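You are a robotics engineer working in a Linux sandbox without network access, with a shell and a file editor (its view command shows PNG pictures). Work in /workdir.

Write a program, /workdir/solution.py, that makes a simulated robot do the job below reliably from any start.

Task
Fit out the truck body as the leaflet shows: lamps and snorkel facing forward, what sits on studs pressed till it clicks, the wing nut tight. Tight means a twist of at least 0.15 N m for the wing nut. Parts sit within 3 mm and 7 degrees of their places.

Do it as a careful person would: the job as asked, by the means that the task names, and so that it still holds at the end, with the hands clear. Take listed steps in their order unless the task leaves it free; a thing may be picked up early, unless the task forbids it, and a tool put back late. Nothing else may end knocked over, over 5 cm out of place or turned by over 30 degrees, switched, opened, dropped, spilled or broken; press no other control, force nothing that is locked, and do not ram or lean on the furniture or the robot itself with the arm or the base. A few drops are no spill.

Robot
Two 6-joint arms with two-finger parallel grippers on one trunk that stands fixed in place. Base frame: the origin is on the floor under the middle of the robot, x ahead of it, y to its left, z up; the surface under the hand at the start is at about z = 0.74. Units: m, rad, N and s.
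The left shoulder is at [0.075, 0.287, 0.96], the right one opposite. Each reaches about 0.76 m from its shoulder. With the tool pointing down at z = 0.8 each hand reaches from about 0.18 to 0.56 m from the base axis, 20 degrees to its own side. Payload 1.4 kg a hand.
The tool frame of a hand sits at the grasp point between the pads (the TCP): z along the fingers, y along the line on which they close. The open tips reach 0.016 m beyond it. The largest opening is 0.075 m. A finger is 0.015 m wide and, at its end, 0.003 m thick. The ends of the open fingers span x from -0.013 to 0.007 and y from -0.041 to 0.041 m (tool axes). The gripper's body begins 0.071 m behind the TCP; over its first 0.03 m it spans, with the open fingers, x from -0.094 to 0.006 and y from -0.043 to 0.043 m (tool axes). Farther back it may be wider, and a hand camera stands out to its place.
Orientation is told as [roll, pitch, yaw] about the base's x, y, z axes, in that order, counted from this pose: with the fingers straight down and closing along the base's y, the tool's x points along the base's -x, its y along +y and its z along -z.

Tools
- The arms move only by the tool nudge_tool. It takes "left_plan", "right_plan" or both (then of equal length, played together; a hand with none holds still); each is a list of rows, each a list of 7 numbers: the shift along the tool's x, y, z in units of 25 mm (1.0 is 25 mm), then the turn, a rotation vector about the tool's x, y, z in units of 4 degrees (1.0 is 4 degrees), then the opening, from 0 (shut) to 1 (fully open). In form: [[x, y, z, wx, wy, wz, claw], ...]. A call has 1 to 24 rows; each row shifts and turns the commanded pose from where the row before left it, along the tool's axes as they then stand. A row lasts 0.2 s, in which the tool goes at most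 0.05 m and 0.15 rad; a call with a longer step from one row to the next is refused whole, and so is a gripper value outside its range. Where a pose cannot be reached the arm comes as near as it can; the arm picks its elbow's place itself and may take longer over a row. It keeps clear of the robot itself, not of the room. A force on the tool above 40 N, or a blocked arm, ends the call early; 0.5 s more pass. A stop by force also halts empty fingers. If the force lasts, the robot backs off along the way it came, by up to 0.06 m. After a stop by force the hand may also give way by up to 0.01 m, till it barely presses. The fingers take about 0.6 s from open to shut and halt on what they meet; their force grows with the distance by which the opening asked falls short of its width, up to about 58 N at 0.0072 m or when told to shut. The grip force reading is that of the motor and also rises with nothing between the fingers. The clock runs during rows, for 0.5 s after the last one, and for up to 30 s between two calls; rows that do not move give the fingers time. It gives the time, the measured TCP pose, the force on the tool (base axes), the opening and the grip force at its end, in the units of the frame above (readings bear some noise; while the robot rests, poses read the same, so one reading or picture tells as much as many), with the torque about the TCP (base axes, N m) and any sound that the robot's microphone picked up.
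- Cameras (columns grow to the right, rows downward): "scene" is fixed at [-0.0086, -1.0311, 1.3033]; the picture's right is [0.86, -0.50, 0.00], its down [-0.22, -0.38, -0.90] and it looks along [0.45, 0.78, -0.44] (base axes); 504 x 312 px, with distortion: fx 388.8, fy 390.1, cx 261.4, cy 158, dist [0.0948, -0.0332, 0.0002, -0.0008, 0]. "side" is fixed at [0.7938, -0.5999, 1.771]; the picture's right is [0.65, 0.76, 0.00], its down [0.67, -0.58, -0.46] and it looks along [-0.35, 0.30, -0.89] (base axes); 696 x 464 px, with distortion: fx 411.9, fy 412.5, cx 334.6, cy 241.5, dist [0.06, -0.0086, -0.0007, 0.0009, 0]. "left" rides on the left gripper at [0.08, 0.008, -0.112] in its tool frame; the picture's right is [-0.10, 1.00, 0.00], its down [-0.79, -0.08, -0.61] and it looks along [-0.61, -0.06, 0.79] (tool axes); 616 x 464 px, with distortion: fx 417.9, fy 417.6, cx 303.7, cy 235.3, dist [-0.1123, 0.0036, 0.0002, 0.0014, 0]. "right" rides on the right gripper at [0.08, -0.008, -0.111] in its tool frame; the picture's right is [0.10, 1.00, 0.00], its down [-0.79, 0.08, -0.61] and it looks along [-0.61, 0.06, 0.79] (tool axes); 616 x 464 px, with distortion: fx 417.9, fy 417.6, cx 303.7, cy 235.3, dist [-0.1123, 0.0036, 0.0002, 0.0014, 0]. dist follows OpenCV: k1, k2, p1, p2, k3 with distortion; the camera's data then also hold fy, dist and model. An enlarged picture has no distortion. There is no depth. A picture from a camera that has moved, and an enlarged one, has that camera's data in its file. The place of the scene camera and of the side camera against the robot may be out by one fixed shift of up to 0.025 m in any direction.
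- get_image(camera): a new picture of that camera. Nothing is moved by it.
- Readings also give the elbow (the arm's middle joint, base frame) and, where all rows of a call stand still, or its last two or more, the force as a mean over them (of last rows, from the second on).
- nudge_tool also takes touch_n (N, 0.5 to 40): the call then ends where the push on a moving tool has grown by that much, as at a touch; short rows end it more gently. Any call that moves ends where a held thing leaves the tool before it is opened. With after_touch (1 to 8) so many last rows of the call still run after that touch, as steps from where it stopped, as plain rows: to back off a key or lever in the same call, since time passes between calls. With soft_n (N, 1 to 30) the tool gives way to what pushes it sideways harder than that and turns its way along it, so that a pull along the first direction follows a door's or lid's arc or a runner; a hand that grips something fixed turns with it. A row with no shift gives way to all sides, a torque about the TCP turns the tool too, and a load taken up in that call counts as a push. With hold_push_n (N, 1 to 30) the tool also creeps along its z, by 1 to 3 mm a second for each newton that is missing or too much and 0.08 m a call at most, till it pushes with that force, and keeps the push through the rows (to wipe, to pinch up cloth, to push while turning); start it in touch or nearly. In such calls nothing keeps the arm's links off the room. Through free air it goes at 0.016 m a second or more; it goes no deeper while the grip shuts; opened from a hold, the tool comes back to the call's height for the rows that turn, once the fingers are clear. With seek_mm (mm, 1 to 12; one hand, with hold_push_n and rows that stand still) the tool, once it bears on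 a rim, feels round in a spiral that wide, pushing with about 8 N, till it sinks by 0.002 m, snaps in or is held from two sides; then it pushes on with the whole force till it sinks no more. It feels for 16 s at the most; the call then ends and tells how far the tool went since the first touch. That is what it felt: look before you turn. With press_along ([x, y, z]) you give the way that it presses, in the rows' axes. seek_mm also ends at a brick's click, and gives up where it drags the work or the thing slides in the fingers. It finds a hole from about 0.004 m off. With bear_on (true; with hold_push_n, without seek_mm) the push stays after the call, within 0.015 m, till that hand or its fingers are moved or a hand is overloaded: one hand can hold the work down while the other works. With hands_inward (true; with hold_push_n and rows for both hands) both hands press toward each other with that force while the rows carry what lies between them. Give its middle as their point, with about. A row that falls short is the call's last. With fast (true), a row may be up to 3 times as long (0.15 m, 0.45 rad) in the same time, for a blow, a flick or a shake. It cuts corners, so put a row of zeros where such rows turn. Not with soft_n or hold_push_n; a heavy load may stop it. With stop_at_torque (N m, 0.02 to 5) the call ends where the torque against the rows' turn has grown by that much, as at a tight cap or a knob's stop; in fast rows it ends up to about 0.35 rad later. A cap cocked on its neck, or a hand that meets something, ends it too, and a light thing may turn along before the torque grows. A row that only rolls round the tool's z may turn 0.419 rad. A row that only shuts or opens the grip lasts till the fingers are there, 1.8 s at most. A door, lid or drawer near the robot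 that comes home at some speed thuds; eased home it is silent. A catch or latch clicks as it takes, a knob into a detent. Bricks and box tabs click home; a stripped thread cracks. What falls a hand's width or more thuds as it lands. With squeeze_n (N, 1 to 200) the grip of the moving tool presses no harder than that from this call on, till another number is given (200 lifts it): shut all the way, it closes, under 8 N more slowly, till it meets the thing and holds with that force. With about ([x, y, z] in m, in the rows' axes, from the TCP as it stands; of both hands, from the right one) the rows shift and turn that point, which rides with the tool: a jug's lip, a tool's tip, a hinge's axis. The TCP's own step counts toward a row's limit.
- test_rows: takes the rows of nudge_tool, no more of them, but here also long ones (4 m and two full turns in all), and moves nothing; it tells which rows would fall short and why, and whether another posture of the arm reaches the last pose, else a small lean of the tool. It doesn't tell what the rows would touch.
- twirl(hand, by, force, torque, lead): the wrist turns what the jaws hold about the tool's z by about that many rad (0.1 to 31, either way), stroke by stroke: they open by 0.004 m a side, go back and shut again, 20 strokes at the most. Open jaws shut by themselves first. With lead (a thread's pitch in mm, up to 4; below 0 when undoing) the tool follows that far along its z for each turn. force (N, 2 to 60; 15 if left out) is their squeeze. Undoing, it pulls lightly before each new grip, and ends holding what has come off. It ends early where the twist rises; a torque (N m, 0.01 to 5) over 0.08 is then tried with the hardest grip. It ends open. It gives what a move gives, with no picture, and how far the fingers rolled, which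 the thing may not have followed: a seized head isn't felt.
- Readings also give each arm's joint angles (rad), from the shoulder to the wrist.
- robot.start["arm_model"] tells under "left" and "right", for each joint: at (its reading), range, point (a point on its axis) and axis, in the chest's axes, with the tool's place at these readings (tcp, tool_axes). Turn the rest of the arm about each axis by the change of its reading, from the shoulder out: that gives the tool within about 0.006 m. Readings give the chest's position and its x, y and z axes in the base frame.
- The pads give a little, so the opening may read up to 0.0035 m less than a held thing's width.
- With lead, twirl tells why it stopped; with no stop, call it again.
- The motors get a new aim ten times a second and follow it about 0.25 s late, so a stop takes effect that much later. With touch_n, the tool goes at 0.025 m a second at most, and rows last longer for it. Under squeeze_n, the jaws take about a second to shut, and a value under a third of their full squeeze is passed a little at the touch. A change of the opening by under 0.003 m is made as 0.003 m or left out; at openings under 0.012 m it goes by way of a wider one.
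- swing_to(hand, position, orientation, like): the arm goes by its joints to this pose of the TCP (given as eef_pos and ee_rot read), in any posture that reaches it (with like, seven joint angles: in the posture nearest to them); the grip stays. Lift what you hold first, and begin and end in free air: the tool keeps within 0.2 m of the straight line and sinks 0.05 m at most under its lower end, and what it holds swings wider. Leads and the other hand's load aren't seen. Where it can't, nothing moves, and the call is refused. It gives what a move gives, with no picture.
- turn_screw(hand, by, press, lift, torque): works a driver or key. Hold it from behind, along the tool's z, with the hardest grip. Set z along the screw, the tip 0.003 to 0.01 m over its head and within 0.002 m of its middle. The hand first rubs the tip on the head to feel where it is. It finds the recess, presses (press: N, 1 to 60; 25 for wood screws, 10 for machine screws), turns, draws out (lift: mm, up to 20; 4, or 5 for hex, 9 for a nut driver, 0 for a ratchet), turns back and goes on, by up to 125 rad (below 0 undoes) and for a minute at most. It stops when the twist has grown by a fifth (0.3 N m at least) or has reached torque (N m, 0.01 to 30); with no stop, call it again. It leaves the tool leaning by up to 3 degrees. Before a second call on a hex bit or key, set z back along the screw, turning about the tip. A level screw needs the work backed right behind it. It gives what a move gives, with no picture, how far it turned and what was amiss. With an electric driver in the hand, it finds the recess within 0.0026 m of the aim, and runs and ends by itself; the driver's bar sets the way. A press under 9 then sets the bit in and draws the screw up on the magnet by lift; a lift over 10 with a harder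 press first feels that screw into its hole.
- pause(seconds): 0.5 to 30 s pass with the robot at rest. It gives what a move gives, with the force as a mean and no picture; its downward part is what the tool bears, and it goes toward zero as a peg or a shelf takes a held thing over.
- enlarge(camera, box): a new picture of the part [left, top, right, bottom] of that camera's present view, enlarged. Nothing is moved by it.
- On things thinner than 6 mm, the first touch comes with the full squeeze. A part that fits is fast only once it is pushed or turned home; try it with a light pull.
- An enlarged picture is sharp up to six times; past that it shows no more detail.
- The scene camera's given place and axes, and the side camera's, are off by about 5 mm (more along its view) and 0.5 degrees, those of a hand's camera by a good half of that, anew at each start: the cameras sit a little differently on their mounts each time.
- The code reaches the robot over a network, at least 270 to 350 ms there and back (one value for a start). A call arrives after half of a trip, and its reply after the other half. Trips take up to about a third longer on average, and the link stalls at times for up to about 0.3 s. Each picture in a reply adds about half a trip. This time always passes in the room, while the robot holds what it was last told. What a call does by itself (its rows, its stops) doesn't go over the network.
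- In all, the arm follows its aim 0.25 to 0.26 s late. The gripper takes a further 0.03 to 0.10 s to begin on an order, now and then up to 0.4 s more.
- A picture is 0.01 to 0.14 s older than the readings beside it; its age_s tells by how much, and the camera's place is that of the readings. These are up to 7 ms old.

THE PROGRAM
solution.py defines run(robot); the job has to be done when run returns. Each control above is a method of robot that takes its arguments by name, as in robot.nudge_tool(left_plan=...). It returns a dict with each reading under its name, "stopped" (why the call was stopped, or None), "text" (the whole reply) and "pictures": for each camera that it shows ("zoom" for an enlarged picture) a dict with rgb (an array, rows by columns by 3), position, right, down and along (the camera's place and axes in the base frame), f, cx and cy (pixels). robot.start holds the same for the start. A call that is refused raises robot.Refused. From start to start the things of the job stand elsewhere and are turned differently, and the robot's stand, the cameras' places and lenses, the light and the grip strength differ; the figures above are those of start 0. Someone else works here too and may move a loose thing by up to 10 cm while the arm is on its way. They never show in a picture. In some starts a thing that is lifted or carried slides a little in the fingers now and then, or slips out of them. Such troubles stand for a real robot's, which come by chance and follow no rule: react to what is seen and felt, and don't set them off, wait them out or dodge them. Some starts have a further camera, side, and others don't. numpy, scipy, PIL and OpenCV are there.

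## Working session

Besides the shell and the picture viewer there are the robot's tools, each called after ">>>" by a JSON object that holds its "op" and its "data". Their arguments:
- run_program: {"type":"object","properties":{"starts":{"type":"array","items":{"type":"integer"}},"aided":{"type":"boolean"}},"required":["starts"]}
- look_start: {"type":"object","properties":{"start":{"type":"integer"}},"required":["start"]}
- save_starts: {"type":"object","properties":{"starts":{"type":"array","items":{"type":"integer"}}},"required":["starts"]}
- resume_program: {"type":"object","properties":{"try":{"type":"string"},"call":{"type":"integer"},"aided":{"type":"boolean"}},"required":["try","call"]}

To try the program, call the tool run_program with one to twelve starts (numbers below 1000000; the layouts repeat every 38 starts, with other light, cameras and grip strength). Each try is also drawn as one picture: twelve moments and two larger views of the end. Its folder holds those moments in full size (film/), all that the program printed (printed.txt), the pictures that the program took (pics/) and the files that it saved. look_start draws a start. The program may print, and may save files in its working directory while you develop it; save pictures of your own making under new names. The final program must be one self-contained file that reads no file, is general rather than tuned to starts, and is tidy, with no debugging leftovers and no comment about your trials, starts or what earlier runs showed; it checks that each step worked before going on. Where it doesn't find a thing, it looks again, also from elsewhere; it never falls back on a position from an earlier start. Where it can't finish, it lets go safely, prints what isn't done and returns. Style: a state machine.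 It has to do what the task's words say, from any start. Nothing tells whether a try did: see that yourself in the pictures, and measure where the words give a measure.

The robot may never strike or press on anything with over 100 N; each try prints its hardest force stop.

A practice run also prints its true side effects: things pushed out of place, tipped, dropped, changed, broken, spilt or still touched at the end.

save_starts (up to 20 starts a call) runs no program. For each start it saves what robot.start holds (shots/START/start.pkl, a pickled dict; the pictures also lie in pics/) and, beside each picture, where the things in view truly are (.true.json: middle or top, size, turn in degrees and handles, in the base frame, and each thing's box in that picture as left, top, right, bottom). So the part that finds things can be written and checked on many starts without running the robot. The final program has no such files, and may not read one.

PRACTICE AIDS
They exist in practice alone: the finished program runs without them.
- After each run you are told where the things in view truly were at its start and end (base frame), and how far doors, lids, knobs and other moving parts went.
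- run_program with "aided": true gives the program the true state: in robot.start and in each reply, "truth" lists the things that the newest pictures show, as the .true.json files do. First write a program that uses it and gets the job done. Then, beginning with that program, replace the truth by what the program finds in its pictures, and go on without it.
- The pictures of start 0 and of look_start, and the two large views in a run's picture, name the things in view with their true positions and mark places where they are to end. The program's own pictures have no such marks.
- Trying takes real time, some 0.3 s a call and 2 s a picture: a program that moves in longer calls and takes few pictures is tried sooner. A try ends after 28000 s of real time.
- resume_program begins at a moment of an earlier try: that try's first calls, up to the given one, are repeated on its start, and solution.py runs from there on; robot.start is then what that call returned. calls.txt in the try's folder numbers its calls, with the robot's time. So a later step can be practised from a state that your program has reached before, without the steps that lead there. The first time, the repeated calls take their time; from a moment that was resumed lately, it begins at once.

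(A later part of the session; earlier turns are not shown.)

```bash
cd /workdir; cat src/d_arm.py src/e_parts.py
```

```text
# ---------------------------------------------------------------- the arms (all functions take stacks of postures or poses)

HANDS = ('left', 'right')
SHOULDERS = {'left': np.array([0.06, 0.3, 0.96]), 'right': np.array([0.06, -0.3, 0.96])}
OFFSET, UPPER_ARM, FOREARM, BEND, WRIST = 0.02, 0.264, 0.25224, 0.2402, 0.074
TOOL = np.array([0.0442, 0, 0.166])
DOWN = np.diag([-1.0, 1, -1])
LOWEST = np.array([-1.9, -1.536, 0.5, -1.536, 0.035, -2.059])
HIGHEST = np.array([1.9, 2.059, 3.054, 1.536, 3.107, 2.059])
STIFFNESS = np.array([80.0, 80, 80, 10, 10, 10])
OPEN = 0.075


def turns(axis, angles):
    matrices = np.zeros(np.shape(angles) + (3, 3))
    a, b = (axis + 1) % 3, (axis + 2) % 3
    matrices[..., axis, axis] = 1
    matrices[..., a, a] = matrices[..., b, b] = np.cos(angles)
    matrices[..., b, a], matrices[..., a, b] = np.sin(angles), -np.sin(angles)
    return matrices


def poses(rotations, positions):
    matrices = np.zeros(np.broadcast_shapes(np.shape(rotations)[:-2], np.shape(positions)[:-1]) + (4, 4))
    matrices[..., :3, :3], matrices[..., :3, 3], matrices[..., 3, 3] = rotations, positions, 1
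    return matrices


def chain(hand, q):
    """A point on each joint's axis, the axes, and the tool's pose."""
    base = turns(2, q[..., 0])
    links = [base @ turns(1, angle) for angle in (q[..., 1], q[..., 1] + q[..., 2] - BEND, q[..., 1:4].sum(-1))]
    points = [SHOULDERS[hand] + OFFSET * base[..., 0]]
    for link, length in zip(links, (UPPER_ARM, FOREARM, WRIST)):
        points.append(points[-1] + length * link[..., 2])
    tool = links[2] @ turns(0, q[..., 4] - np.pi / 2) @ turns(2, q[..., 5])
    points = [points[0] - OFFSET * base[..., 0]] + points + points[-1:]
    axes = [base[..., 2], base[..., 1], base[..., 1], base[..., 1], links[2][..., 0], tool[..., 2]]
    return np.stack(points, -2), np.stack(axes, -2), poses(tool, points[-1] + tool @ TOOL)


def forward(hand, q):
    return chain(hand, np.asarray(q, float))[2]


def jacobian(hand, q):
    """The tool's step in its own axes for a turn of each joint."""
    points, axes, tool = chain(hand, q)
    return np.hstack([np.cross(axes, tool[:3, 3] - points) @ tool[:3, :3], axes @ tool[:3, :3]]).T


def backward(hand, tool):
    """The posture for a tool pose, and how far its joints are from their limits (below 0: out of reach)."""
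    wrist = tool[..., :3, 3] - tool[..., :3, :3] @ TOOL - SHOULDERS[hand]
    swivel = np.arctan2(wrist[..., 1], wrist[..., 0])
    local = turns(2, -swivel) @ tool[..., :3, :3]
    sway = np.arccos(local[..., 1, 2].clip(-1, 1))
    pitch = (np.arctan2(local[..., 0, 2], local[..., 2, 2]) + 1) % (2 * np.pi) - 1
    roll = np.arctan2(local[..., 1, 0], local[..., 1, 1])
    out = np.hypot(wrist[..., 0], wrist[..., 1]) - OFFSET - WRIST * np.sin(pitch)
    up = wrist[..., 2] - WRIST * np.cos(pitch)
    cosine = (out ** 2 + up ** 2 - UPPER_ARM ** 2 - FOREARM ** 2) / (2 * UPPER_ARM * FOREARM)
    elbow = np.arccos(cosine.clip(-1, 1))
    lean = np.arctan2(out, up) - np.arctan2(FOREARM * np.sin(elbow), UPPER_ARM + FOREARM * np.cos(elbow))
    q = np.stack([swivel, lean, elbow + BEND, pitch - lean - elbow - BEND, sway, roll], -1)
    return q, slack(q)


def slack(q):
    return np.minimum(q - LOWEST, HIGHEST - q).min(-1)


def read_pose(reply, hand):
    return pose(Rotation.from_euler('xyz', reply[hand + '_ee_rot']).as_matrix() @ DOWN, reply[hand + '_eef_pos'])


def read_posture(reply, hand):
    """The joints' coarse readings (the left arm counts three the other way round), refined by the pose that is read."""
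    q = np.delete(reply[hand + '_joint angles'], 2)
    q = q if hand == 'right' else q * (-1, 1, 1, 1, -1, -1) + (0, 0, 0, 0, np.pi, 0)
    weights = np.repeat((7, 1), 3)
    slopes, miss = weights[:, None] * jacobian(hand, q), weights * step_of(inv(forward(hand, q)) @ read_pose(reply, hand))
    return q + np.linalg.solve(slopes.T @ slopes + np.eye(6), slopes.T @ miss)


# ---------------------------------------------------------------- keeping clear

def finger_balls():
    """Points all over the finger on the tool's +y side."""
    ribs = np.array([(16, -6.2, 2.9, 2.4), (-8, -25, 6.6, 5.2), (-32, -41, 16, 9), (-52, -64, 24, 14), (-62, -94, 26, 16)]).T
    heights = np.array([16, 12, 8, 3, -2, -8, -16, -24, -32, -42, -52, -62, -74])
    backs, thick, thin = (np.interp(-heights, -ribs[0], row) for row in ribs[1:])
    return MM * np.array([(5.8 + share * (back - 5.8), outer * (a + share * (b - a)), z, 0)
                          for z, back, a, b in zip(heights, backs, thick, thin) for share in (0, 0.5, 1) for outer in (0, 1)])


FINGER_BALLS = finger_balls()
PALM_BALLS = MM * np.array([(x, y, -82, 13) for x in (-83, -64, -44, -24, -5) for y in (-36, -12, 12, 36)] +
                           [(-44, 0, z, 32) for z in (-110, -135, -165)] + [(-85, y, -108, 22) for y in (-14, 14)] +
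                           [(87, 0, -121, 24), (58, 0, -131, 14), (34, 0, -128, 14), (10, 0, -120, 16)])


def hand_balls(opening):
    fingers = FINGER_BALLS + (0, opening / 2, 0, 0)
    return np.vstack([fingers, fingers * (1, -1, 1, 1), PALM_BALLS])


def link_balls(hand, q):
    """Balls along the arm from the middle of the upper arm to the wrist."""
    points, axes, _ = chain(hand, q)
    spots = [points[..., k, :] + share * (points[..., k + 1, :] - points[..., k, :])
             for k, shares in ((1, (0.6, 0.8, 1)), (2, (0.2, 0.4, 0.6, 0.8, 1)), (3, (0.5, 1))) for share in shares]
    spots = np.stack(spots + [points[..., 4, :] - 0.035 * axes[..., 4, :]], -2)
    return np.concatenate([spots, np.full(spots.shape[:-1] + (1,), 0.042)], -1)


def placed(tools, balls):
    """Sets of balls that ride on poses."""
    spots = balls[..., :3] @ np.swapaxes(tools[..., :3, :3], -1, -2) + tools[..., None, :3, 3]
    return np.concatenate([spots, np.broadcast_to(balls[..., 3:], spots.shape[:-1] + (1,))], -1)


class Solid(Shape):
    """A shape with a table of distances from its surface, and with points that stand for that surface."""

    def __init__(self, pieces):
        super().__init__(pieces)
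        self.step = step = np.clip(self.radius / 100, 0.7 * MM, 2 * MM if len(pieces) > 9 else 6 * MM)
        self.origin = self.corners.min(0) - 5 * step
        size = np.ceil((self.corners.max(0) - self.origin) / step).astype(int) + 6
        near = np.full(size, np.inf, np.float32)
        for hull in self.hulls:
            low, high = (((end - self.origin) / step).astype(int) for end in (hull.corners.min(0), hull.corners.max(0)))
            cell = tuple(slice(a - 3, b + 5) for a, b in zip(low, high))
            x, y, z = (self.origin[k] + step * index.astype(np.float32) for k, index in enumerate(np.ogrid[cell]))
            near[cell] = np.minimum(near[cell], functools.reduce(np.maximum, (a * x + b * y + d + c * z for a, b, c, d in hull.planes)))
        far = step * ndimage.distance_transform_edt(near > step / 2)
        self.field = np.where(far > 2 * step, far, np.minimum(near, far + step / 2)).astype(np.float32)
        cloud = np.vstack([self.corners, self.origin + step * np.argwhere(np.abs(near) < step / 2)[::7]])
        cloud = cloud[self.distance(cloud) > -step]
        chosen, spread = [], norm(cloud - self.middle, axis=1)
        for _ in range(int(np.clip(self.radius / MM * 1.5, 50, 300))):
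            chosen.append(cloud[spread.argmax()])
            spread = np.minimum(spread, norm(cloud - chosen[-1], axis=1))
        self.balls = np.c_[chosen, np.zeros(len(chosen))]

    def distance(self, points):
        index = (points - self.origin) / self.step
        inside = index.clip(0, np.array(self.field.shape) - 1)
        beyond = self.step * norm(index - inside, axis=1)
        value = ndimage.map_coordinates(self.field, inside.T, order=1)
        return np.where(beyond > 0, np.hypot(value, beyond), value)


def clearance(balls, obstacles, floor=TABLE_Z, enough=0.04):
    """For each set of balls, its least distance from the table and from a list of (solid, pose)."""
    least = np.minimum(balls[..., 2] - balls[..., 3] - floor, enough)
    spots, radii, least = balls[..., :3].reshape(-1, 3), balls[..., 3].ravel(), least.ravel()
    for solid, place in obstacles:
        corners = carry(place, solid.corners)
        reach = enough + radii.max(initial=0)
        low, high = corners.min(0) - reach, corners.max(0) + reach
        near = np.flatnonzero((spots[:, 2] < high[2]) & (spots[:, 1] > low[1]) & (spots[:, 1] < high[1]))
        near = near[(spots[near, 0] > low[0]) & (spots[near, 0] < high[0])]
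        if len(near):
            least[near] = np.minimum(least[near], solid.distance(carry(inv(place), spots[near])) - radii[near])
    return least.reshape(balls.shape[:-1]).min(-1)


# ---------------------------------------------------------------- the parts: how each can be held, and where it belongs

@dataclasses.dataclass
class Pinch:
    """Where the fingers can close on a thing (mm, in its own axes)."""
    point: tuple
    axis: np.ndarray
    width: float
    depths: tuple   # how far the fingertips may reach past the point
    cost: float = 0.0


@dataclasses.dataclass
class Grasp:
    pinch: Pinch
    tool: np.ndarray
    width: float
    cost: float

    def sweep(self, wider):
        """Balls for the space that the hand needs to get there with its fingers so much wider than the thing."""
        balls = hand_balls(min(self.width + wider, OPEN))
        tips = balls[(balls[:, 2] > 0.01) | (balls[:, 3] > 0.02)]
        return placed(self.tool, np.vstack([balls] + [tips - (0, 0, back, 0) for back in (0.006, 0.012, 0.02, 0.03, 0.04)]))


@dataclasses.dataclass
class Kind:
    """What is known of a kind of thing beforehand. Lengths are in mm, in the thing's own axes."""
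    pieces: object
    pinches: tuple = ()
    folds: int = 1          # it is the same again after this part of a turn about its z
    pegs: tuple = ((0, 0),)  # where studs, or the walls of a holder, first meet it
    entry: float = 6        # how high over its seat they do so
    clicks: bool = True
    rests: tuple = (np.eye(3),)  # how it can lie on the table
    wobble: float = 0.3     # and by how many degrees it may lean from that

    def solid(self):
        return Solid(self.pieces())

    def twins(self):
        return poses(turns(2, np.arange(self.folds) * 2 * np.pi / self.folds), np.zeros(3))

    def grasps(self):
        """Every way to hold the thing that keeps the hand off the rest of it."""
        found = []
        for pinch in self.pinches:
            start = -Z if abs(pinch.axis[2]) < 0.01 else X
            for angle, side, depth in itertools.product(np.arange(-180, 180, 7.5) * DEG, SIDES, pinch.depths):
                along, across = rot_of(pinch.axis * angle) @ start, side * pinch.axis
                tool = pose(np.c_[np.cross(across, along), across, along], MM * (pinch.point + along * (depth - 16)))
                found.append(Grasp(pinch, tool, pinch.width * MM, pinch.cost + 1 - depth / max(pinch.depths)))
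        free = clearance(np.array([grasp.sweep(5 * MM) for grasp in found]), [(self.solid, np.eye(4))], -1) > 0.3 * MM
        return [grasp for grasp, good in zip(found, free) if good]

    def tools(self):
        return np.array([grasp.tool for grasp in self.grasps])

    def sweeps(self):
        return np.array([grasp.sweep(6 * MM) for grasp in self.grasps], np.float32)


def can_kind(paint):
    return Kind(lambda: can(paint), (Pinch((0, 0, 31), Y, 33.5, (8, 5)), Pinch((0, 0, 33), X, 15.4, (8, 5))), 2, ((0, 17), (0, -17)), 14, False)


UPRIGHT = np.eye(3)
KINDS = {
    'truck': Kind(truck), 'pallet': Kind(pallet, folds=2), 'leaflet': Kind(leaflet), 'stand': Kind(stand),
    'rack': Kind(rack, [Pinch((x, side * 77.1, 27.9), Y, 5.4, (12, 8), abs(x) / 40) for x in (-25, 0, 22) for side in SIDES],
                 pegs=((42, 48), (42, -48), (-42, 58), (-42, -58))),
    'lamp': Kind(lamp, [Pinch((2.5, 0, 18.6), rot_x(a * DEG) @ Y, 20, (7, 5, 3), abs(a) / 40) for a in (0, 15, -15, 30, -30)],
                 rests=(rot_y(-90 * DEG), UPRIGHT)),
    'board': Kind(board, (Pinch((0, 0, 5), Y, 28, (3.5, 2, 0.5)),), 2, ((29, 0), (-29, 0))),
    'case': Kind(case, (Pinch((0, 0, 21), Y, 35, (10, 6)), Pinch((0, 0, 21), X, 57, (10, 6))), 2, ((16, 0), (-16, 0))),
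    'snorkel': Kind(snorkel, [Pinch((0, 0, z), axis, 11.4, (7, 4), cost) for z, cost in ((22, 0), (42, 0.2)) for axis in (X, Y)] +
                    [Pinch((0, 0, 63), Y, 10.4, (10, 6), 0.2)], rests=(rot_x(93 * DEG), rot_x(-93 * DEG), UPRIGHT), wobble=1),
    'winch': Kind(winch, (Pinch((0, 0, 18), Y, 46, (9, 5)), Pinch((0, 0, 17), X, 18, (7, 5), 0.3)), 2, ((0, 14), (0, -14)),
                  rests=(rot_y(93 * DEG), UPRIGHT), wobble=1),
    'bull bar': Kind(bull_bar, [Pinch((0, 0, 72), X, 8, (10, 6))] + [Pinch((0, side * 62, 28), Y, 8, (6, 3), 1) for side in SIDES],
                     2, ((0, 62), (0, -62)), rests=(rot_y(96 * DEG), UPRIGHT)),
    'water can': can_kind('blue'), 'fuel can': can_kind('red'),
    'cooler': Kind(cooler, (Pinch((0, 0, 28), Y, 50.5, (10, 6)), Pinch((0, 0, 28), X, 35, (10, 6))), 2, ((0, 14), (0, -14))),
    'extinguisher': Kind(extinguisher, (Pinch((0, 0, 28), Y, 13.6, (8, 5)),), 24, entry=14, clicks=False),
    'tyre': Kind(tyre, (Pinch((0, 0, 29), Y, 15.2, (6, 4), 0.5), Pinch((0, 34.5, 27), Y, 23.5, (7, 4))), 24, entry=42, clicks=False),
    'nut': Kind(wing_nut, (Pinch((0, 0, 14), Y, 32, (6, 4, 2)),), 2, entry=8, clicks=False, rests=(rot_y(95 * DEG), UPRIGHT), wobble=8),
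}

# in the leaflet's order: the kind, what it goes on, and where (mm)
JOB = [('rack', 'truck', (-19.0, 0, 148.6))] + [('lamp', 'rack', (60.3, y, 11.4)) for y in (57.3, 19.1, -19.1, -57.3)] + \
      [('board', 'rack', (-10.1, y, 11.4)) for y in (47.2, -47.2)] + \
      [('case', 'rack', (-10.1, 0, 11.4)), ('snorkel', 'truck', (95.7, -79.8, 85.9)), ('winch', 'truck', (226.1, 0, 35.3)),
       ('bull bar', 'truck', (226.1, 0, 35.3)), ('water can', 'truck', (-187.0, -52.1, 62.7)), ('fuel can', 'truck', (-209.0, -52.1, 62.7)),
       ('cooler', 'truck', (-113.0, -49.9, 62.7)), ('extinguisher', 'truck', (-158.0, -52.0, 62.7)),
       ('tyre', 'truck', (-157.0, 38.3, 62.7)), ('nut', 'truck', (-157.0, 38.3, 96.7))]
```

```bash
cd /workdir; cat src/f_world.py
```

```text
# ---------------------------------------------------------------- what is where: one Kalman filter over arms, cameras and things

PALM = Shape(palm())
FINGERS = [Shape([(corners * (1, side, 1), paint, edges) for corners, paint, edges in finger()]) for side in SIDES]


def spread_of(position, angle):
    """A covariance from standard deviations in mm and degrees."""
    return np.diag(np.r_[np.broadcast_to(position, 3) * MM, np.broadcast_to(angle, 3) * DEG] ** 2)


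def spread_about(place, point, position, angle):
    """The same for turns about a point and along the world's axes, told in the axes of a pose."""
    change = adjoint(inv(place) @ shift(point))
    return change @ spread_of(position, angle) @ change.T


class Frame:
    """An uncertain pose that rides on a parent: an arm, another frame, or the world (None)."""

    def __init__(self, world, parent, local, spread):
        self.parent, self.local, self.slots = parent, local, world.claim(self, spread)

    def correct(self, step):
        self.local = self.local @ pose_of(step)

    @property
    def pose(self):
        return self.local if self.parent is None else self.parent.pose @ self.local

    def slopes(self, size):
        slopes = np.zeros((6, size)) if self.parent is None else adjoint(inv(self.local)) @ self.parent.slopes(size)
        slopes[:, self.slots] += np.eye(6)
        return slopes


class Thing(Frame):
    def __init__(self, world, name, local, spread):
        super().__init__(world, None, local, spread)
        self.name, self.kind, self.solid = name, KINDS[name], KINDS[name].solid
        self.home, self.done = local, False
        world.things.append(self)

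    @property
    def middle(self):
        return carry(self.pose, self.solid.middle)

    def rides_on(self, frame):
        return self is frame or self.parent is frame or (isinstance(self.parent, Thing) and self.parent.rides_on(frame))


class Camera(Frame):
    def __init__(self, world, name, picture, arm):
        self.name, self.gain, self.lens = name, None, {key: picture[key] for key in ('f', 'cx', 'cy')}
        self.size = np.array(np.shape(picture['rgb'])[1::-1])
        self.given = camera_pose(picture) if arm is None else inv(arm.read) @ camera_pose(picture)
        super().__init__(world, arm, self.given, spread_of(16, 0.6) if arm is None else spread_of(2.5, 0.3))

    def view(self, picture):
        view = View(picture, self.gain)
        view.camera, self.gain = self, view.gain
        view.offset = inv(self.given if self.parent is None else self.parent.read @ self.given) @ camera_pose(picture)
        return view

    def pixels(self, points):
        return points[..., :2] / np.maximum(points[..., 2:], 1e-3) * self.lens['f'] + (self.lens['cx'], self.lens['cy'])


class Arm:
    """An arm's readings, and how its tool truly lies off them: by joint offsets, play, a tilt, a shift and a wandering rest."""
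    DOUBTS = np.r_[0.012, 0.012, 0.02, 0.03, 0.03, 0.03, [0.0015] * 6, [0.004] * 3, [0.018] * 3, [0.0013] * 3, [0.004] * 3]

    def __init__(self, world, hand, reply):
        self.hand, self.errors, self.slots = hand, np.zeros(len(self.DOUBTS)), world.claim(self, np.diag(self.DOUBTS ** 2))
        self.q, self.play = read_posture(reply, hand), np.zeros(6)
        self.aim, self.learnt, self.opening, self.held, self.adrift = self.q, np.zeros((2, 6)), OPEN, None, True
        self.note(reply)

    def note(self, reply):
        """Takes in the readings and tells how far the joints went."""
        self.read, self.width = read_pose(reply, self.hand), reply[self.hand + '_width']
        self.force = np.array(reply.get(self.hand + '_mean force', reply[self.hand + '_ft_force']))
        self.moment = np.array(reply[self.hand + '_moment'])
        before, self.q = self.q, read_posture(reply, self.hand)
        self.play = (self.play + (self.q - before) / 0.002).clip(-1, 1)
        return norm(self.q - before)

    def leads(self, q, ways):
        """How far each joint's aim must lead to move it one way (1, -1) against its friction, or to leave it at ease (0)."""
        reach = UPPER_ARM * np.sin(q[1]) + FOREARM * np.sin(q[1] + q[2] - BEND)
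        friction = np.array([0.006, max(0.074 * reach - 0.006, 0.006), 0.013, 0.017, 0.017, 0.012])
        return ways * friction + ((1 + ways) * self.learnt[0] + (1 - ways) * self.learnt[1]) / 2

    def learn(self, wanted, ways):
        self.learnt += 0.35 * np.array([ways > 0, ways < 0]) * (wanted - self.q).clip(-0.015, 0.015)
        self.learnt = 0.97 * self.learnt.clip(-0.04, 0.04)

    def correct(self, step):
        self.errors = self.errors + step

    def effects(self, q):
        """The tool's pose as read, and the shift and turn (world axes) that each error gives it."""
        points, axes, tool = chain(self.hand, q)
        joints = np.concatenate([np.cross(axes, tool[..., None, :3, 3] - points), axes], -1)
        plain = np.broadcast_to(np.eye(6), joints.shape)
        return tool, np.concatenate([joints, joints * self.play[:, None], plain, plain], -2)

    def tool(self, q):
        tool, effects = self.effects(q)
        return displaced(tool, self.errors @ effects)

    def posture(self, tool):
        """The readings at which the tool truly has this pose, and their distance from the joints' limits."""
        q, margin = backward(self.hand, tool)
        for _ in range(3):
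            q, margin = backward(self.hand, displaced(tool, -self.errors @ self.effects(q)[1]))
        return q, margin

    @property
    def pose(self):
        return self.tool(self.q)

    def slopes(self, size):
        slopes = np.zeros((6, size))
        slopes[:, self.slots] = adjoint(pose(self.pose[:3, :3].T)) @ self.effects(self.q)[1].T
        return slopes

    def balls(self):
        return np.vstack([placed(self.pose, hand_balls(self.width)), link_balls(self.hand, self.q)])


def displaced(tools, steps):
    spins = Rotation.from_rotvec(steps[..., 3:].reshape(-1, 3)).as_matrix().reshape(steps.shape[:-1] + (3, 3))
    return poses(spins @ tools[..., :3, :3], tools[..., :3, 3] + steps[..., :3])


class World:
    def __init__(self, start):
        self.spread, self.owners, self.things = np.zeros((0, 0)), [], []
        self.arms = {hand: Arm(self, hand, start) for hand in HANDS}
        self.cameras = {name: Camera(self, name, picture, self.arms.get(name)) for name, picture in start['pictures'].items()}
        self.grid = None

    def claim(self, owner, spread):
        first = len(self.spread)
        self.spread = block_diag(self.spread, spread)
        self.owners.append(owner)
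        return slice(first, len(self.spread))

    def note(self, reply):
        for arm in self.arms.values():
            kept, rest = np.exp(-arm.note(reply) / 0.6), slice(arm.slots.stop - 6, arm.slots.stop)
            arm.errors[-6:] *= kept
            self.spread[rest] *= kept
            self.spread[:, rest] *= kept
            self.spread[rest, rest] += (1 - kept ** 2) * np.diag(arm.DOUBTS[-6:] ** 2)

    def doubt(self, frame, spread):
        self.spread[frame.slots, frame.slots] += spread

    def put(self, frame, parent, local, spread):
        """Forgets what was known of a frame and places it anew."""
        frame.parent, frame.local = parent, local
        self.spread[frame.slots], self.spread[:, frame.slots] = 0, 0
        self.doubt(frame, spread)

    def between(self, base, frame):
        """The pose of a frame in another, and its slopes with all that is uncertain."""
        size = len(self.spread)
        if base is None:
            return frame.pose, frame.slopes(size)
        place = inv(base.pose) @ frame.pose
        return place, frame.slopes(size) - adjoint(inv(place)) @ base.slopes(size)

    def spread_between(self, base, frame):
        slopes = self.between(base, frame)[1]
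        return slopes @ self.spread @ slopes.T

    def hand_over(self, frame, parent):
        """Lets a frame ride on another parent from now on."""
        frame.local, slopes = self.between(parent, frame)
        frame.parent = parent
        self.spread[frame.slots] = slopes @ self.spread
        self.spread[:, frame.slots] = self.spread @ slopes.T

    def fuse(self, base, frame, measured, information, pull=np.zeros(6)):
        """Takes in a measurement of a frame's pose in another."""
        total = np.zeros(len(self.spread))
        for _ in range(3):
            place, slopes = self.between(base, frame)
            shared = self.spread @ slopes.T
            gain = shared @ inv(np.eye(6) + information @ slopes @ shared)
            step = gain @ (information @ (slopes @ total - step_of(inv(measured) @ place)) + pull) - total
            total += step
            for owner in self.owners:
                owner.correct(step[owner.slots])
        self.spread -= gain @ information @ shared.T
        self.spread = (self.spread + self.spread.T) / 2

    def obstacles(self, *left_out):
        solids = [(thing.solid, thing.pose) for thing in self.things if not any(thing.rides_on(frame) for frame in left_out)]
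        return solids + [(KINDS['stand'].solid, np.eye(4))]

    def named(self, name):
        return [thing for thing in self.things if thing.name == name]

    # -------- pictures

    def scene(self, eye):
        """The things, then each hand's palm and two fingers, as a camera at this pose has them."""
        scene = [(thing.solid, thing.pose) for thing in self.things]
        for arm in self.arms.values():
            tool = arm.pose
            scene += [(PALM, tool)] + [(shape, tool @ shift(side * Y * arm.width / 2)) for shape, side in zip(FINGERS, SIDES)]
        return [(shape, inv(eye) @ place) for shape, place in scene]

    def expose(self, view):
        """Evens out the camera's exposure by the paints that the view should show."""
        eye = view.camera.pose @ view.offset
        pixels = view.size * (np.indices((24, 24)).reshape(2, -1).T + 0.5) / 24
        rays = view.rays(pixels)
        _, which, _, paint, _ = cast(self.scene(eye), rays)
        spots = on_plane(inv(eye) @ shift(TABLE_Z * Z), rays)[:, :2]
        known = np.where(which < 0, (np.abs(spots - (0.5, -0.1)) < (0.25, 0.55)).all(1), which < len(self.things))
        weights = known / PAINT_SPREADS[paint, 0] ** 2 * np.where(PAINT_TONES[paint, 0] > 5, 1, 0.2)
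        if known.sum() > 40:
            ratios = (np.exp(PAINT_TONES[paint, 0]) - 42) / (view.colours(pixels).sum(1) + 3)
            order = ratios.argsort()
            view.brighten(np.clip(ratios[order[np.searchsorted(weights[order].cumsum(), 0.4 * weights.sum())]], 0.5, 1.5))
            view.factor = ratios[order[np.searchsorted(weights[order].cumsum(), 0.4 * weights.sum())]]  # dev

    def accept(self, view, frame, match, floor, offset=np.eye(4)):
        """Fuses a match in a view, allowing for the faults of the model."""
        soften, change = inv(np.eye(6) + match.information @ floor), adjoint(inv(offset))
        self.fuse(view.camera, frame, view.offset @ match.place @ inv(offset),
                  change.T @ soften @ match.information @ change, change.T @ soften @ match.pull)

    def see_grid(self, view):
        eye, floor = view.camera.pose @ view.offset, spread_of(0.2, 0.03)
        if self.grid is None:
            match = GridMatch(view, inv(eye) @ shift((0.45, 0, TABLE_Z)), spread_of((300, 300, 15), (4, 4, 30)), self.scene(eye))
            if match.quality < 0.5 or match.length < 100:
                return False
            found = eye @ match.place
            self.grid = Frame(self, None, pose(rot_z(vector_of(found[:3, :3])[2]), (*found[:2, 3], TABLE_Z)), spread_of((100, 100, 0), (0, 0, 20)))
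        else:
            spread = self.spread_between(view.camera, self.grid) + spread_of(0.5, 0.1)
            match = GridMatch(view, inv(eye) @ self.grid.pose, spread, self.scene(eye))
            log('   grid', view.camera.name, match.quality, match.length, getattr(match, 'surprise', 0))  # dev
            if match.quality < 0.5 or match.length < 80 or match.surprise > 35:
                return False
            if max(spread[0, 0], spread[1, 1]) > (0.2 * PITCH) ** 2:  # one line may be taken for the next
                floor = spread_of((500, 500, 0.2), 0.03)
        self.accept(view, self.grid, match, floor)
        return True

    def see_fingers(self, view):
        """Sets a hand's camera right against the fingers that it shows."""
        arm = view.camera.parent
        for k, side in enumerate(SIDES):
            scene, offset = self.scene(view.camera.pose @ view.offset), shift(side * Y * arm.width / 2)
            index, change = len(self.things) + 3 * HANDS.index(arm.hand) + 1 + k, adjoint(inv(offset))
            spread = change @ self.spread_between(view.camera, arm) @ change.T + spread_of(0.3, 0.2)
            match = Match(view, scene, index, spread, search(view, scene, index, spread)[0])
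            log('   finger', arm.hand, match.quality, match.length, match.surprise)  # dev
            if match.quality > 0.4 and match.surprise < 30:
                self.accept(view, arm, match, spread_of(0.4, 0.3), offset)

    def see(self, view, thing, least=0.45):
        """Looks for a thing where it should be: True if it is there, False if not, None if it is out of sight."""
        scene, index = self.scene(view.camera.pose @ view.offset), self.things.index(thing)
        outline = Outline(view, scene, index, 150)
        if len(outline) < 12:
            return None
        floor = spread_about(np.eye(4), thing.solid.middle, 0.15, np.hypot(0.05, 0.15 * MM / thing.solid.radius / DEG))
        spread = self.spread_between(view.camera, thing) + floor
        slopes = outline.slopes(view, scene[index][1])[1]
        wide = np.einsum('ni,ij,nj->n', slopes, spread, slopes).mean() > 2.5 ** 2
        guesses = [None] + ([search(view, scene, index, spread)[0]] if wide else [])
        match = max((Match(view, scene, index, spread, guess) for guess in guesses), key=lambda match: match.quality - 0.005 * match.surprise)
        log('   see', view.camera.name, thing.name, 'wide' * int(wide), match.quality, match.length / MM, match.surprise, step_of(inv(scene[index][1]) @ match.place) * UNITS)  # dev
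        if match.length < min(1.2 * thing.solid.radius, 0.1):
            return None
        if match.quality < least or match.surprise > 30:
            return False
        self.accept(view, thing, match, floor)
        return True
```

```bash
cd /workdir; cat src/g_motion.py src/i_plan.py src/j_hands.py
```

```text
# ---------------------------------------------------------------- moving the soft arms

LEVERS = np.array([0.45, 0.45, 0.4, 0.24, 0.17, 0.08])  # about how far each joint is from the fingertips
SCATTER = spread_of(0.55, 0.1)  # of what the tool makes of a command
SUBSETS = np.array(list(itertools.product((0, 1), repeat=6)))[1:]


class Trouble(Exception):
    """A step did not go as planned."""


def yardstick(tool, points, weights=np.eye(3), tilt=0.012):
    """Rows that turn a small step of the tool into the weighted lengths by which it misses at some points."""
    rotation = tool[:3, :3]
    rows = [weights @ np.c_[rotation, -skew(point - tool[:3, 3]) @ rotation] / np.sqrt(len(points)) for point in points]
    return np.vstack(rows + [np.c_[np.zeros((3, 3)), tilt * rotation]])


def eased(rows):
    """Shares of a way that starts and ends gently, for a way that would take so many rows at an even pace."""
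    count = 2 + int(1.3 * rows)
    return (1 - np.cos(np.pi * np.arange(1, count + 1) / count))[:, None] / 2


class Driver:
    """Carries out motions, keeping the world up to date."""

    def __init__(self, robot, world):
        self.robot, self.world, self.reply = robot, world, robot.start

    def call(self, control, **arguments):
        try:
            self.reply = getattr(self.robot, control)(**arguments)
        except self.robot.Refused as refusal:
            raise Trouble(f'{control} was refused: {refusal}')
        self.world.note(self.reply)
        trace(self, control, arguments)  # dev
        return self.reply

    def picture(self, camera, around=None, radius=0.0):
        """A view from a camera, enlarged about a point if one is given; None if that point is not in its picture."""
        if around is None:
            view = camera.view(self.robot.get_image(camera=camera.name)['pictures'][camera.name])
        else:
            point = carry(inv(camera.pose), around)
            centre = camera.pixels(point)
            if point[2] < 0.03 or (centre < 0).any() or (centre > camera.size).any():
                return None
            half = camera.size / 2 * np.clip(2 * radius * camera.lens['f'] / point[2] / camera.size[1], 1 / 6, 1)
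            centre = centre.clip(half, camera.size - half)
            box = [float(value) for value in (*(centre - half), *(centre + half))]
            view = camera.view(self.robot.enlarge(camera=camera.name, box=box)['pictures']['zoom'])
        self.world.expose(view)
        return view

    def anchor(self, arm):
        """Gives the arm a known aim again. Only in free air."""
        if arm.adrift:
            arm.aim, arm.adrift = arm.q + arm.leads(arm.q, 0), False
            tool = forward(arm.hand, arm.aim)
            self.call('swing_to', hand=arm.hand, position=tool[:3, 3].tolist(), orientation=Rotation.from_matrix(tool[:3, :3] @ DOWN).as_euler('xyz').tolist())

    def play(self, arm, aims, **options):
        """Sends the joints' aims as rows, one for every 0.2 s. False if the arm was stopped on the way."""
        rows = []
        for aim in aims:
            whole = step_of(inv(forward(arm.hand, arm.aim)) @ forward(arm.hand, aim))
            between = forward(arm.hand, np.linspace(arm.aim, aim, 2 + int(max(norm(whole[:3]) / 0.04, norm(whole[3:]) / 0.12))))
            rows += [np.r_[step_of(inv(a) @ b) / np.repeat((0.025, 4 * DEG), 3), arm.opening / OPEN] for a, b in zip(between, between[1:])]
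            arm.aim = aim
        for first in range(0, len(rows), 24):
            if self.call('nudge_tool', **{arm.hand + '_plan': np.array(rows[first:first + 24]).tolist()}, **options)['stopped']:
                arm.aim, arm.adrift = arm.q, True
                return False
        return True

    def grip(self, arm, opening):
        rows = 1 + int(abs(opening - arm.width) / 0.025)
        arm.opening = min(opening, OPEN)
        self.play(arm, [arm.aim] * (rows + 1))

    def move(self, arm, postures, free=True):
        """Goes through closely spaced postures. Each aim leads its joint by the friction, and ends where the joint is at ease."""
        at, ways, aims = arm.q, np.zeros(6), []
        for q in postures:
            at, ways = q, np.where(np.abs(q - at) > 1e-5, np.sign(q - at), ways)
            aims.append(q + arm.leads(q, ways))
        if not self.play(arm, aims + [aims[-1], aims[-1], at + arm.leads(at, 0)]):
            raise Trouble(f'the {arm.hand} arm was stopped')
        if free:
            arm.learn(at, ways)

    def follow(self, arm, postures, pace=0.025):
        """Goes through postures, halting at each."""
        path = [arm.q]
        for q in postures:
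            step = q - path[-1]
            path += list(path[-1] + eased(np.abs(step * np.maximum(LEVERS, 0.2)).max() / pace) * step * (np.abs(step) > 0.002))
        self.move(arm, path[1:])

    def glide(self, arm, *tools, pace=0.012, free=True):
        """Takes the tool along straight lines through some poses."""
        path, at = [arm.q], arm.pose
        for tool in tools:
            step = np.r_[tool[:3, 3] - at[:3, 3], vector_of(tool[:3, :3] @ at[:3, :3].T)]
            postures, margins = arm.posture(displaced(at, eased(max(norm(step[:3]), 0.2 * norm(step[3:])) / pace) * step))
            if margins[-1] < -0.03:
                raise Trouble(f'the {arm.hand} arm cannot reach that far')
            path += list(np.where(np.abs(postures - path[-1]).max(0) > 0.002, postures, path[-1]))
            at = tool
        self.move(arm, path[1:], free)

    def trim(self, arm, goal, rows):
        """One small step toward a tool pose, by only those joints that are worth their scatter."""
        wanted, steering = rows @ step_of(inv(arm.pose) @ goal), jacobian(arm.hand, arm.q)
        slopes = rows @ steering
        used, scatter = slopes * SUBSETS[:, None], np.linalg.solve(steering, np.sqrt(SCATTER))
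        normal = np.swapaxes(used, 1, 2) @ used + np.diag((0.07 * norm(slopes, axis=0)) ** 2 + 1e-9)
        steps = np.linalg.solve(normal, (wanted @ used)[..., None])[..., 0]
        strays = 0.7 * ((used @ scatter) ** 2).sum((1, 2)) + 0.3 * ((used * norm(scatter, axis=1)) ** 2).sum((1, 2))
        step, before = steps[(((steps @ slopes.T - wanted) ** 2).sum(1) + 0.3 * strays).argmin()], arm.q
        self.move(arm, [arm.q + step])
        log('    trim', norm(wanted) / MM, (step / MM).round(), ((arm.q - before) / MM).round())  # dev

    def settle(self, arm, goal, rows, within, tries=8):
        """Trims till the tool is near enough to a pose by a yardstick, and tells how near it is."""
        for attempt in range(tries + 1):
            miss = norm(rows @ step_of(inv(arm.pose) @ goal))
            if miss < within * (1 + attempt / tries) or attempt == tries:
                log('  settled', attempt, miss / MM)  # dev
                return miss
            self.trim(arm, goal, rows)

    def offsets(self, arm, force, point, torque=np.zeros(3)):
        """How far the joints' aims must lead for the tool to put a force and a torque on something at a point."""
        tool = arm.pose
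        wrench = np.r_[force @ tool[:3, :3], (torque + np.cross(point - tool[:3, 3], force)) @ tool[:3, :3]]
        return jacobian(arm.hand, arm.q).T @ wrench / STIFFNESS

    # -------- ways through free air

    def load(self, arm):
        """Balls in the tool's axes for what the hand carries."""
        carried = [placed(inv(arm.pose) @ thing.pose, thing.solid.balls) for thing in self.world.things if thing.rides_on(arm)]
        return np.vstack(carried + [np.zeros((0, 4))])

    def room(self, arm, postures, balls, obstacles, others=True):
        """The clearance of the tool's balls and of the arm's links in each of a stack of postures."""
        body, links = placed(arm.tool(postures), balls), link_balls(arm.hand, postures)
        least = np.minimum(clearance(body, obstacles), clearance(links, obstacles[:-1]))
        for other in self.world.arms.values():
            if others and other is not arm:
                mine, theirs = np.concatenate([body[:, ::5], links], 1), other.balls()[::-2]
                apart = cdist(mine[..., :3].reshape(-1, 3), theirs[:, :3]) - theirs[:, 3]
                least = np.minimum(least, (apart.min(1).reshape(mine.shape[:2]) - mine[..., 3]).min(1) - 0.03)
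        return least

    def route(self, arm, goal):
        """Postures that lead to a goal posture through free air, the hand's load kept level if it is loose; or None."""
        balls, obstacles = np.vstack([hand_balls(max(arm.width, arm.opening)), self.load(arm)]), self.world.obstacles(arm)
        ends = np.array([arm.q, goal])
        tight = self.room(arm, ends, balls, obstacles)
        random = np.random.default_rng(0)
        tools = np.repeat(arm.tool(ends), 40, 0)
        inward = (SHOULDERS[arm.hand] - tools[:, :3, 3]) * (1, 1, 0)
        tools[:, :3, 3] += random.uniform(0.02, 0.22, (80, 1)) * Z + random.uniform(-0.15, 0.5, (80, 1)) * inward + random.normal(0, 0.02, (80, 3))
        lifted = backward(arm.hand, tools)[0]
        mixed = ends[0] + random.uniform(0, 1, (60, 1)) * (ends[1] - ends[0]) + random.normal((0, -0.35, -0.1, 0, 0, 0), 0.3, (60, 6))
        nodes = np.vstack([lifted, mixed]).clip(LOWEST + 0.06, HIGHEST - 0.06)
        nodes = np.vstack([ends, nodes[self.room(arm, nodes, balls, obstacles) > 0.03]])
        lengths = cdist(nodes * LEVERS, nodes * LEVERS) + 0.06
        up = arm.pose[2, :3] if any(thing.parent is arm.held for thing in self.world.things if arm.held) else None
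        checked = set()
        for _ in range(250):
            before = dijkstra(lengths, indices=0, return_predecessors=True)[1]
            if before[1] < 0:
                return None
            way = [1]
            while way[0]:
                way.insert(0, before[way[0]])
            fresh = [pair for pair in zip(way, way[1:]) if pair not in checked]
            if not fresh:
                return nodes[way[1:]]
            a, b = fresh[0]
            line = np.linspace(nodes[a], nodes[b], 3 + int(lengths[a, b] / 0.012))
            needed = np.minimum((0.7 * tight.clip(None, 0.04) - 0.001 + 0.25 * cdist(line * LEVERS, ends * LEVERS)).min(1), 0.022)
            tipped = up is not None and (arm.tool(line)[:, 2, :3] @ up).min() < np.cos(9 * DEG)
            if tipped or (self.room(arm, line, balls, obstacles) < needed).any():
                lengths[a, b] = lengths[b, a] = 0
            checked.add((a, b))
        return None

    def parking(self, arm):
        return np.array([np.sign(SHOULDERS[arm.hand][1]) * 0.9, -0.2, 1.6, 1.2, np.pi / 2, 0])

    def travel(self, arm, goal):
        """Takes an arm to a posture, with the other one out of its way."""
        other = next(one for one in self.world.arms.values() if one is not arm)
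        alone = self.room(arm, goal[None], PALM_BALLS, [(KINDS['stand'].solid, shift(-Z))])[0] > 0.035
        way = self.route(arm, goal) if alone else None
        if way is None and norm(other.q - self.parking(other)) > 0.2:
            self.anchor(other)
            aside = self.route(other, self.parking(other))
            if aside is not None:
                self.follow(other, aside)
            way = self.route(arm, goal)
        if way is None:
            raise Trouble(f'no free way for the {arm.hand} arm')
        self.anchor(arm)
        self.follow(arm, way, 0.03 if arm.held is None else 0.022)


# ---------------------------------------------------------------- choosing hands, grasps and ways round

BACK_OFF = 0.04


def lean(tools):
    return np.arccos(np.clip(-tools[..., 2, 2], -1, 1))


def strain(arm, tools, rise):
    """What it costs an arm to work at each of some tool poses: infinite where it cannot get there, back off and rise."""
    costs = np.full(len(tools), np.inf)
    near = np.flatnonzero(backward(arm.hand, tools)[1] > -0.12)
    if len(near):
        at = tools[near]
        postures, margins = arm.posture(np.stack([at, at @ shift(-BACK_OFF * Z), shift(rise * Z) @ at], 1))
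        margins = (margins + (0, 0.03, 0.03)).min(1)
        smooth = np.abs(postures - postures[:, :1]).max((1, 2)) < 0.6
        costs[near] = np.where((margins > 0.06) & smooth, np.clip(1.3 - margins / 0.2, 0, None), np.inf)
    return costs


def tightness(kind, place, obstacles, which):
    """What it costs to squeeze in between other things for some of a kind's grasps."""
    balls = placed(place, kind.sweeps[which]) * (1, 1, 1, 1.15)
    room = clearance(balls, obstacles, TABLE_Z + 0.2 * MM, 0.003)
    return np.where(room > 0.6 * MM, 1 - room / 0.003, np.inf)


class Planner:
    def __init__(self, world):
        self.world, self.arms, self.random = world, list(world.arms.values()), np.random.default_rng(0)

    def efforts(self, kind, place, obstacles, seated=False, wanted=True):
        """For each arm and grasp, what it costs to take or leave a thing at a pose."""
        tools = place @ kind.tools
        rise = 0.02 + seated * kind.entry * MM
        costs = np.full((len(self.arms), len(tools)), np.inf)
        for row, arm, which in zip(costs, self.arms, wanted & np.tile(lean(tools) < 80 * DEG, (len(self.arms), 1))):
            row[which] = strain(arm, tools[which], rise)
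        which = np.flatnonzero(np.isfinite(costs).any(0))
        if len(which):
            costs[:, which] += tightness(kind, place, obstacles, which) + (lean(tools[which]) / ((42 if seated else 70) * DEG)) ** 2
            for row, arm in zip(costs, self.arms):
                which = np.flatnonzero(np.isfinite(row))
                row[which] += np.where(clearance(link_balls(arm.hand, backward(arm.hand, tools[which])[0]), obstacles[:-1]) > 0.012, 0, np.inf)
        return costs

    def direct(self, thing, places):
        """The best arm and grasp to take a thing to one of some seats, that seat's number, and the cost."""
        kind, obstacles = thing.kind, self.world.obstacles(thing)
        taking = self.efforts(kind, thing.pose, obstacles) + [grasp.cost for grasp in kind.grasps]
        totals = np.array([taking + self.efforts(kind, place, obstacles, True, np.isfinite(taking)) for place in places])
        seat, arm, grasp = np.unravel_index(totals.argmin(), totals.shape)
        return self.arms[arm], kind.grasps[grasp], seat, totals.min()


# ---------------------------------------------------------------- taking, leaving and fitting things

class Handler:
    def __init__(self, surveyor):
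        self.surveyor, self.driver, self.world = surveyor, surveyor.driver, surveyor.world

    def go(self, arm, tool):
        posture, margin = arm.posture(tool)
        if margin < 0:
            raise Trouble(f'the {arm.hand} arm cannot reach there')
        self.driver.travel(arm, posture)

    def watch(self, arm, things, around=None, radius=0.0):
        return self.surveyor.look(self.world.cameras[arm.hand], things, around, radius)

    def opening_for(self, thing, grasp):
        """As wide as the neighbours allow."""
        obstacles = self.world.obstacles()
        widers = np.array([6, 9, 13, 18, 24]) * MM
        rooms = clearance(placed(thing.pose, np.array([grasp.sweep(wider) for wider in widers])), obstacles, 0)
        return np.clip(grasp.width + widers[(rooms + 0.05 * widers).argmax()], 0.013, OPEN)

    def pick(self, arm, thing, grasp):
        def goal(back):
            return thing.pose @ grasp.tool @ shift(-back * Z)
        log('PICK', thing.name, arm.hand, grasp.pinch, 'lean', lean(goal(0)) / DEG)  # dev
        self.driver.grip(arm, self.opening_for(thing, grasp))
        self.go(arm, goal(BACK_OFF))
        self.watch(arm, self.world.things)
        if not self.watch(arm, [thing], thing.middle, 1.5 * thing.solid.radius).get(thing):
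            raise Trouble(f'the {thing.name} is not where it was')
        for back, within in ((0.017, 1.2 * MM), (0, 0.7 * MM)):
            self.driver.glide(arm, goal(back))
            self.watch(arm, [thing], thing.middle, 1.5 * thing.solid.radius)
            self.driver.settle(arm, goal(back), [carry(arm.pose, 0.012 * Z)], within, tilt=0.02)
        self.driver.grip(arm, 0)
        log('  shut', arm.width / MM, 'of', grasp.width / MM, self.driver.reply[arm.hand + '_finger_force'], step_of(inv(goal(0)) @ arm.pose) * UNITS)  # dev
        if not -4.5 * MM < arm.width - grasp.width < 3 * MM:
            raise Trouble(f'the fingers missed the {thing.name}')
        self.world.hand_over(thing, arm)
        arm.held = thing
        about = adjoint(inv(thing.local) @ shift(carry(thing.local, np.multiply(grasp.pinch.point, MM))))
        self.world.doubt(thing, about @ spread_of((0.3, 3, 0.3), (3, 1.5, 3)) @ about.T)
        self.world.fuse(arm, thing, inv(grasp.tool), inv(about @ spread_of((100, 0.3, 100), (3, 90, 3)) @ about.T))
        self.driver.glide(arm, shift(0.02 * Z) @ arm.pose)
        if not self.watch(arm, [thing], thing.middle, 1.3 * thing.solid.radius).get(thing):
            raise Trouble(f'the {thing.name} did not come along')
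        log('  in hand', step_of(thing.local @ grasp.tool) * UNITS, np.sqrt(np.diag(self.world.spread_between(arm, thing))) * UNITS)  # dev

    def release(self, arm, parent, wider=6 * MM):
        thing, arm.held = arm.held, None
        self.world.hand_over(thing, parent)
        self.driver.grip(arm, max(arm.width + 2 * MM + wider, 0.013))
        self.world.doubt(thing, spread_of(1, 1.5))
        self.driver.glide(arm, arm.pose @ shift(-BACK_OFF * Z))

    def goal(self, arm, base, seat, height):
        """Where the tool belongs for the held thing to be at some height over its seat."""
        return base.pose @ shift(height * Z) @ seat @ inv(arm.held.local)

    def pegs(self, thing):
        return carry(thing.pose, MM * np.array([(x, y, 0) for x, y in thing.kind.pegs]))

    def study(self, arm, thing, base, afar):
        """Looks at a thing and at what it goes on, from the hand and perhaps from afar."""
        things = [one for one in self.world.things if one is thing or one.rides_on(self.world.named('truck')[0])]
        middle = carry(thing.pose, thing.solid.middle * (1, 1, 0.5))
        seen = self.watch(arm, things, middle, max(1.3 * thing.solid.radius, 0.04))
        for camera in self.world.cameras.values():
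            if afar and camera.parent is None:
                self.surveyor.look(camera, things, middle, 1.3 * thing.solid.radius)
        return seen

    def align(self, arm, base, seat, height):
        thing = arm.held
        for attempt in range(4):
            self.study(arm, thing, base, attempt == 0)
            goal = self.goal(arm, base, seat, height)
            miss = norm(yardstick(arm.pose, self.pegs(thing), 0.3) @ step_of(inv(arm.pose) @ goal))
            log('  align', miss / MM, step_of(inv(base.pose @ seat) @ thing.pose) * UNITS, np.sqrt(np.diag(self.world.spread_between(base, thing))) * UNITS)  # dev
            if miss < 0.45 * MM:
                return
            self.driver.settle(arm, goal, self.pegs(thing), 0.3 * MM, 0.3)
```

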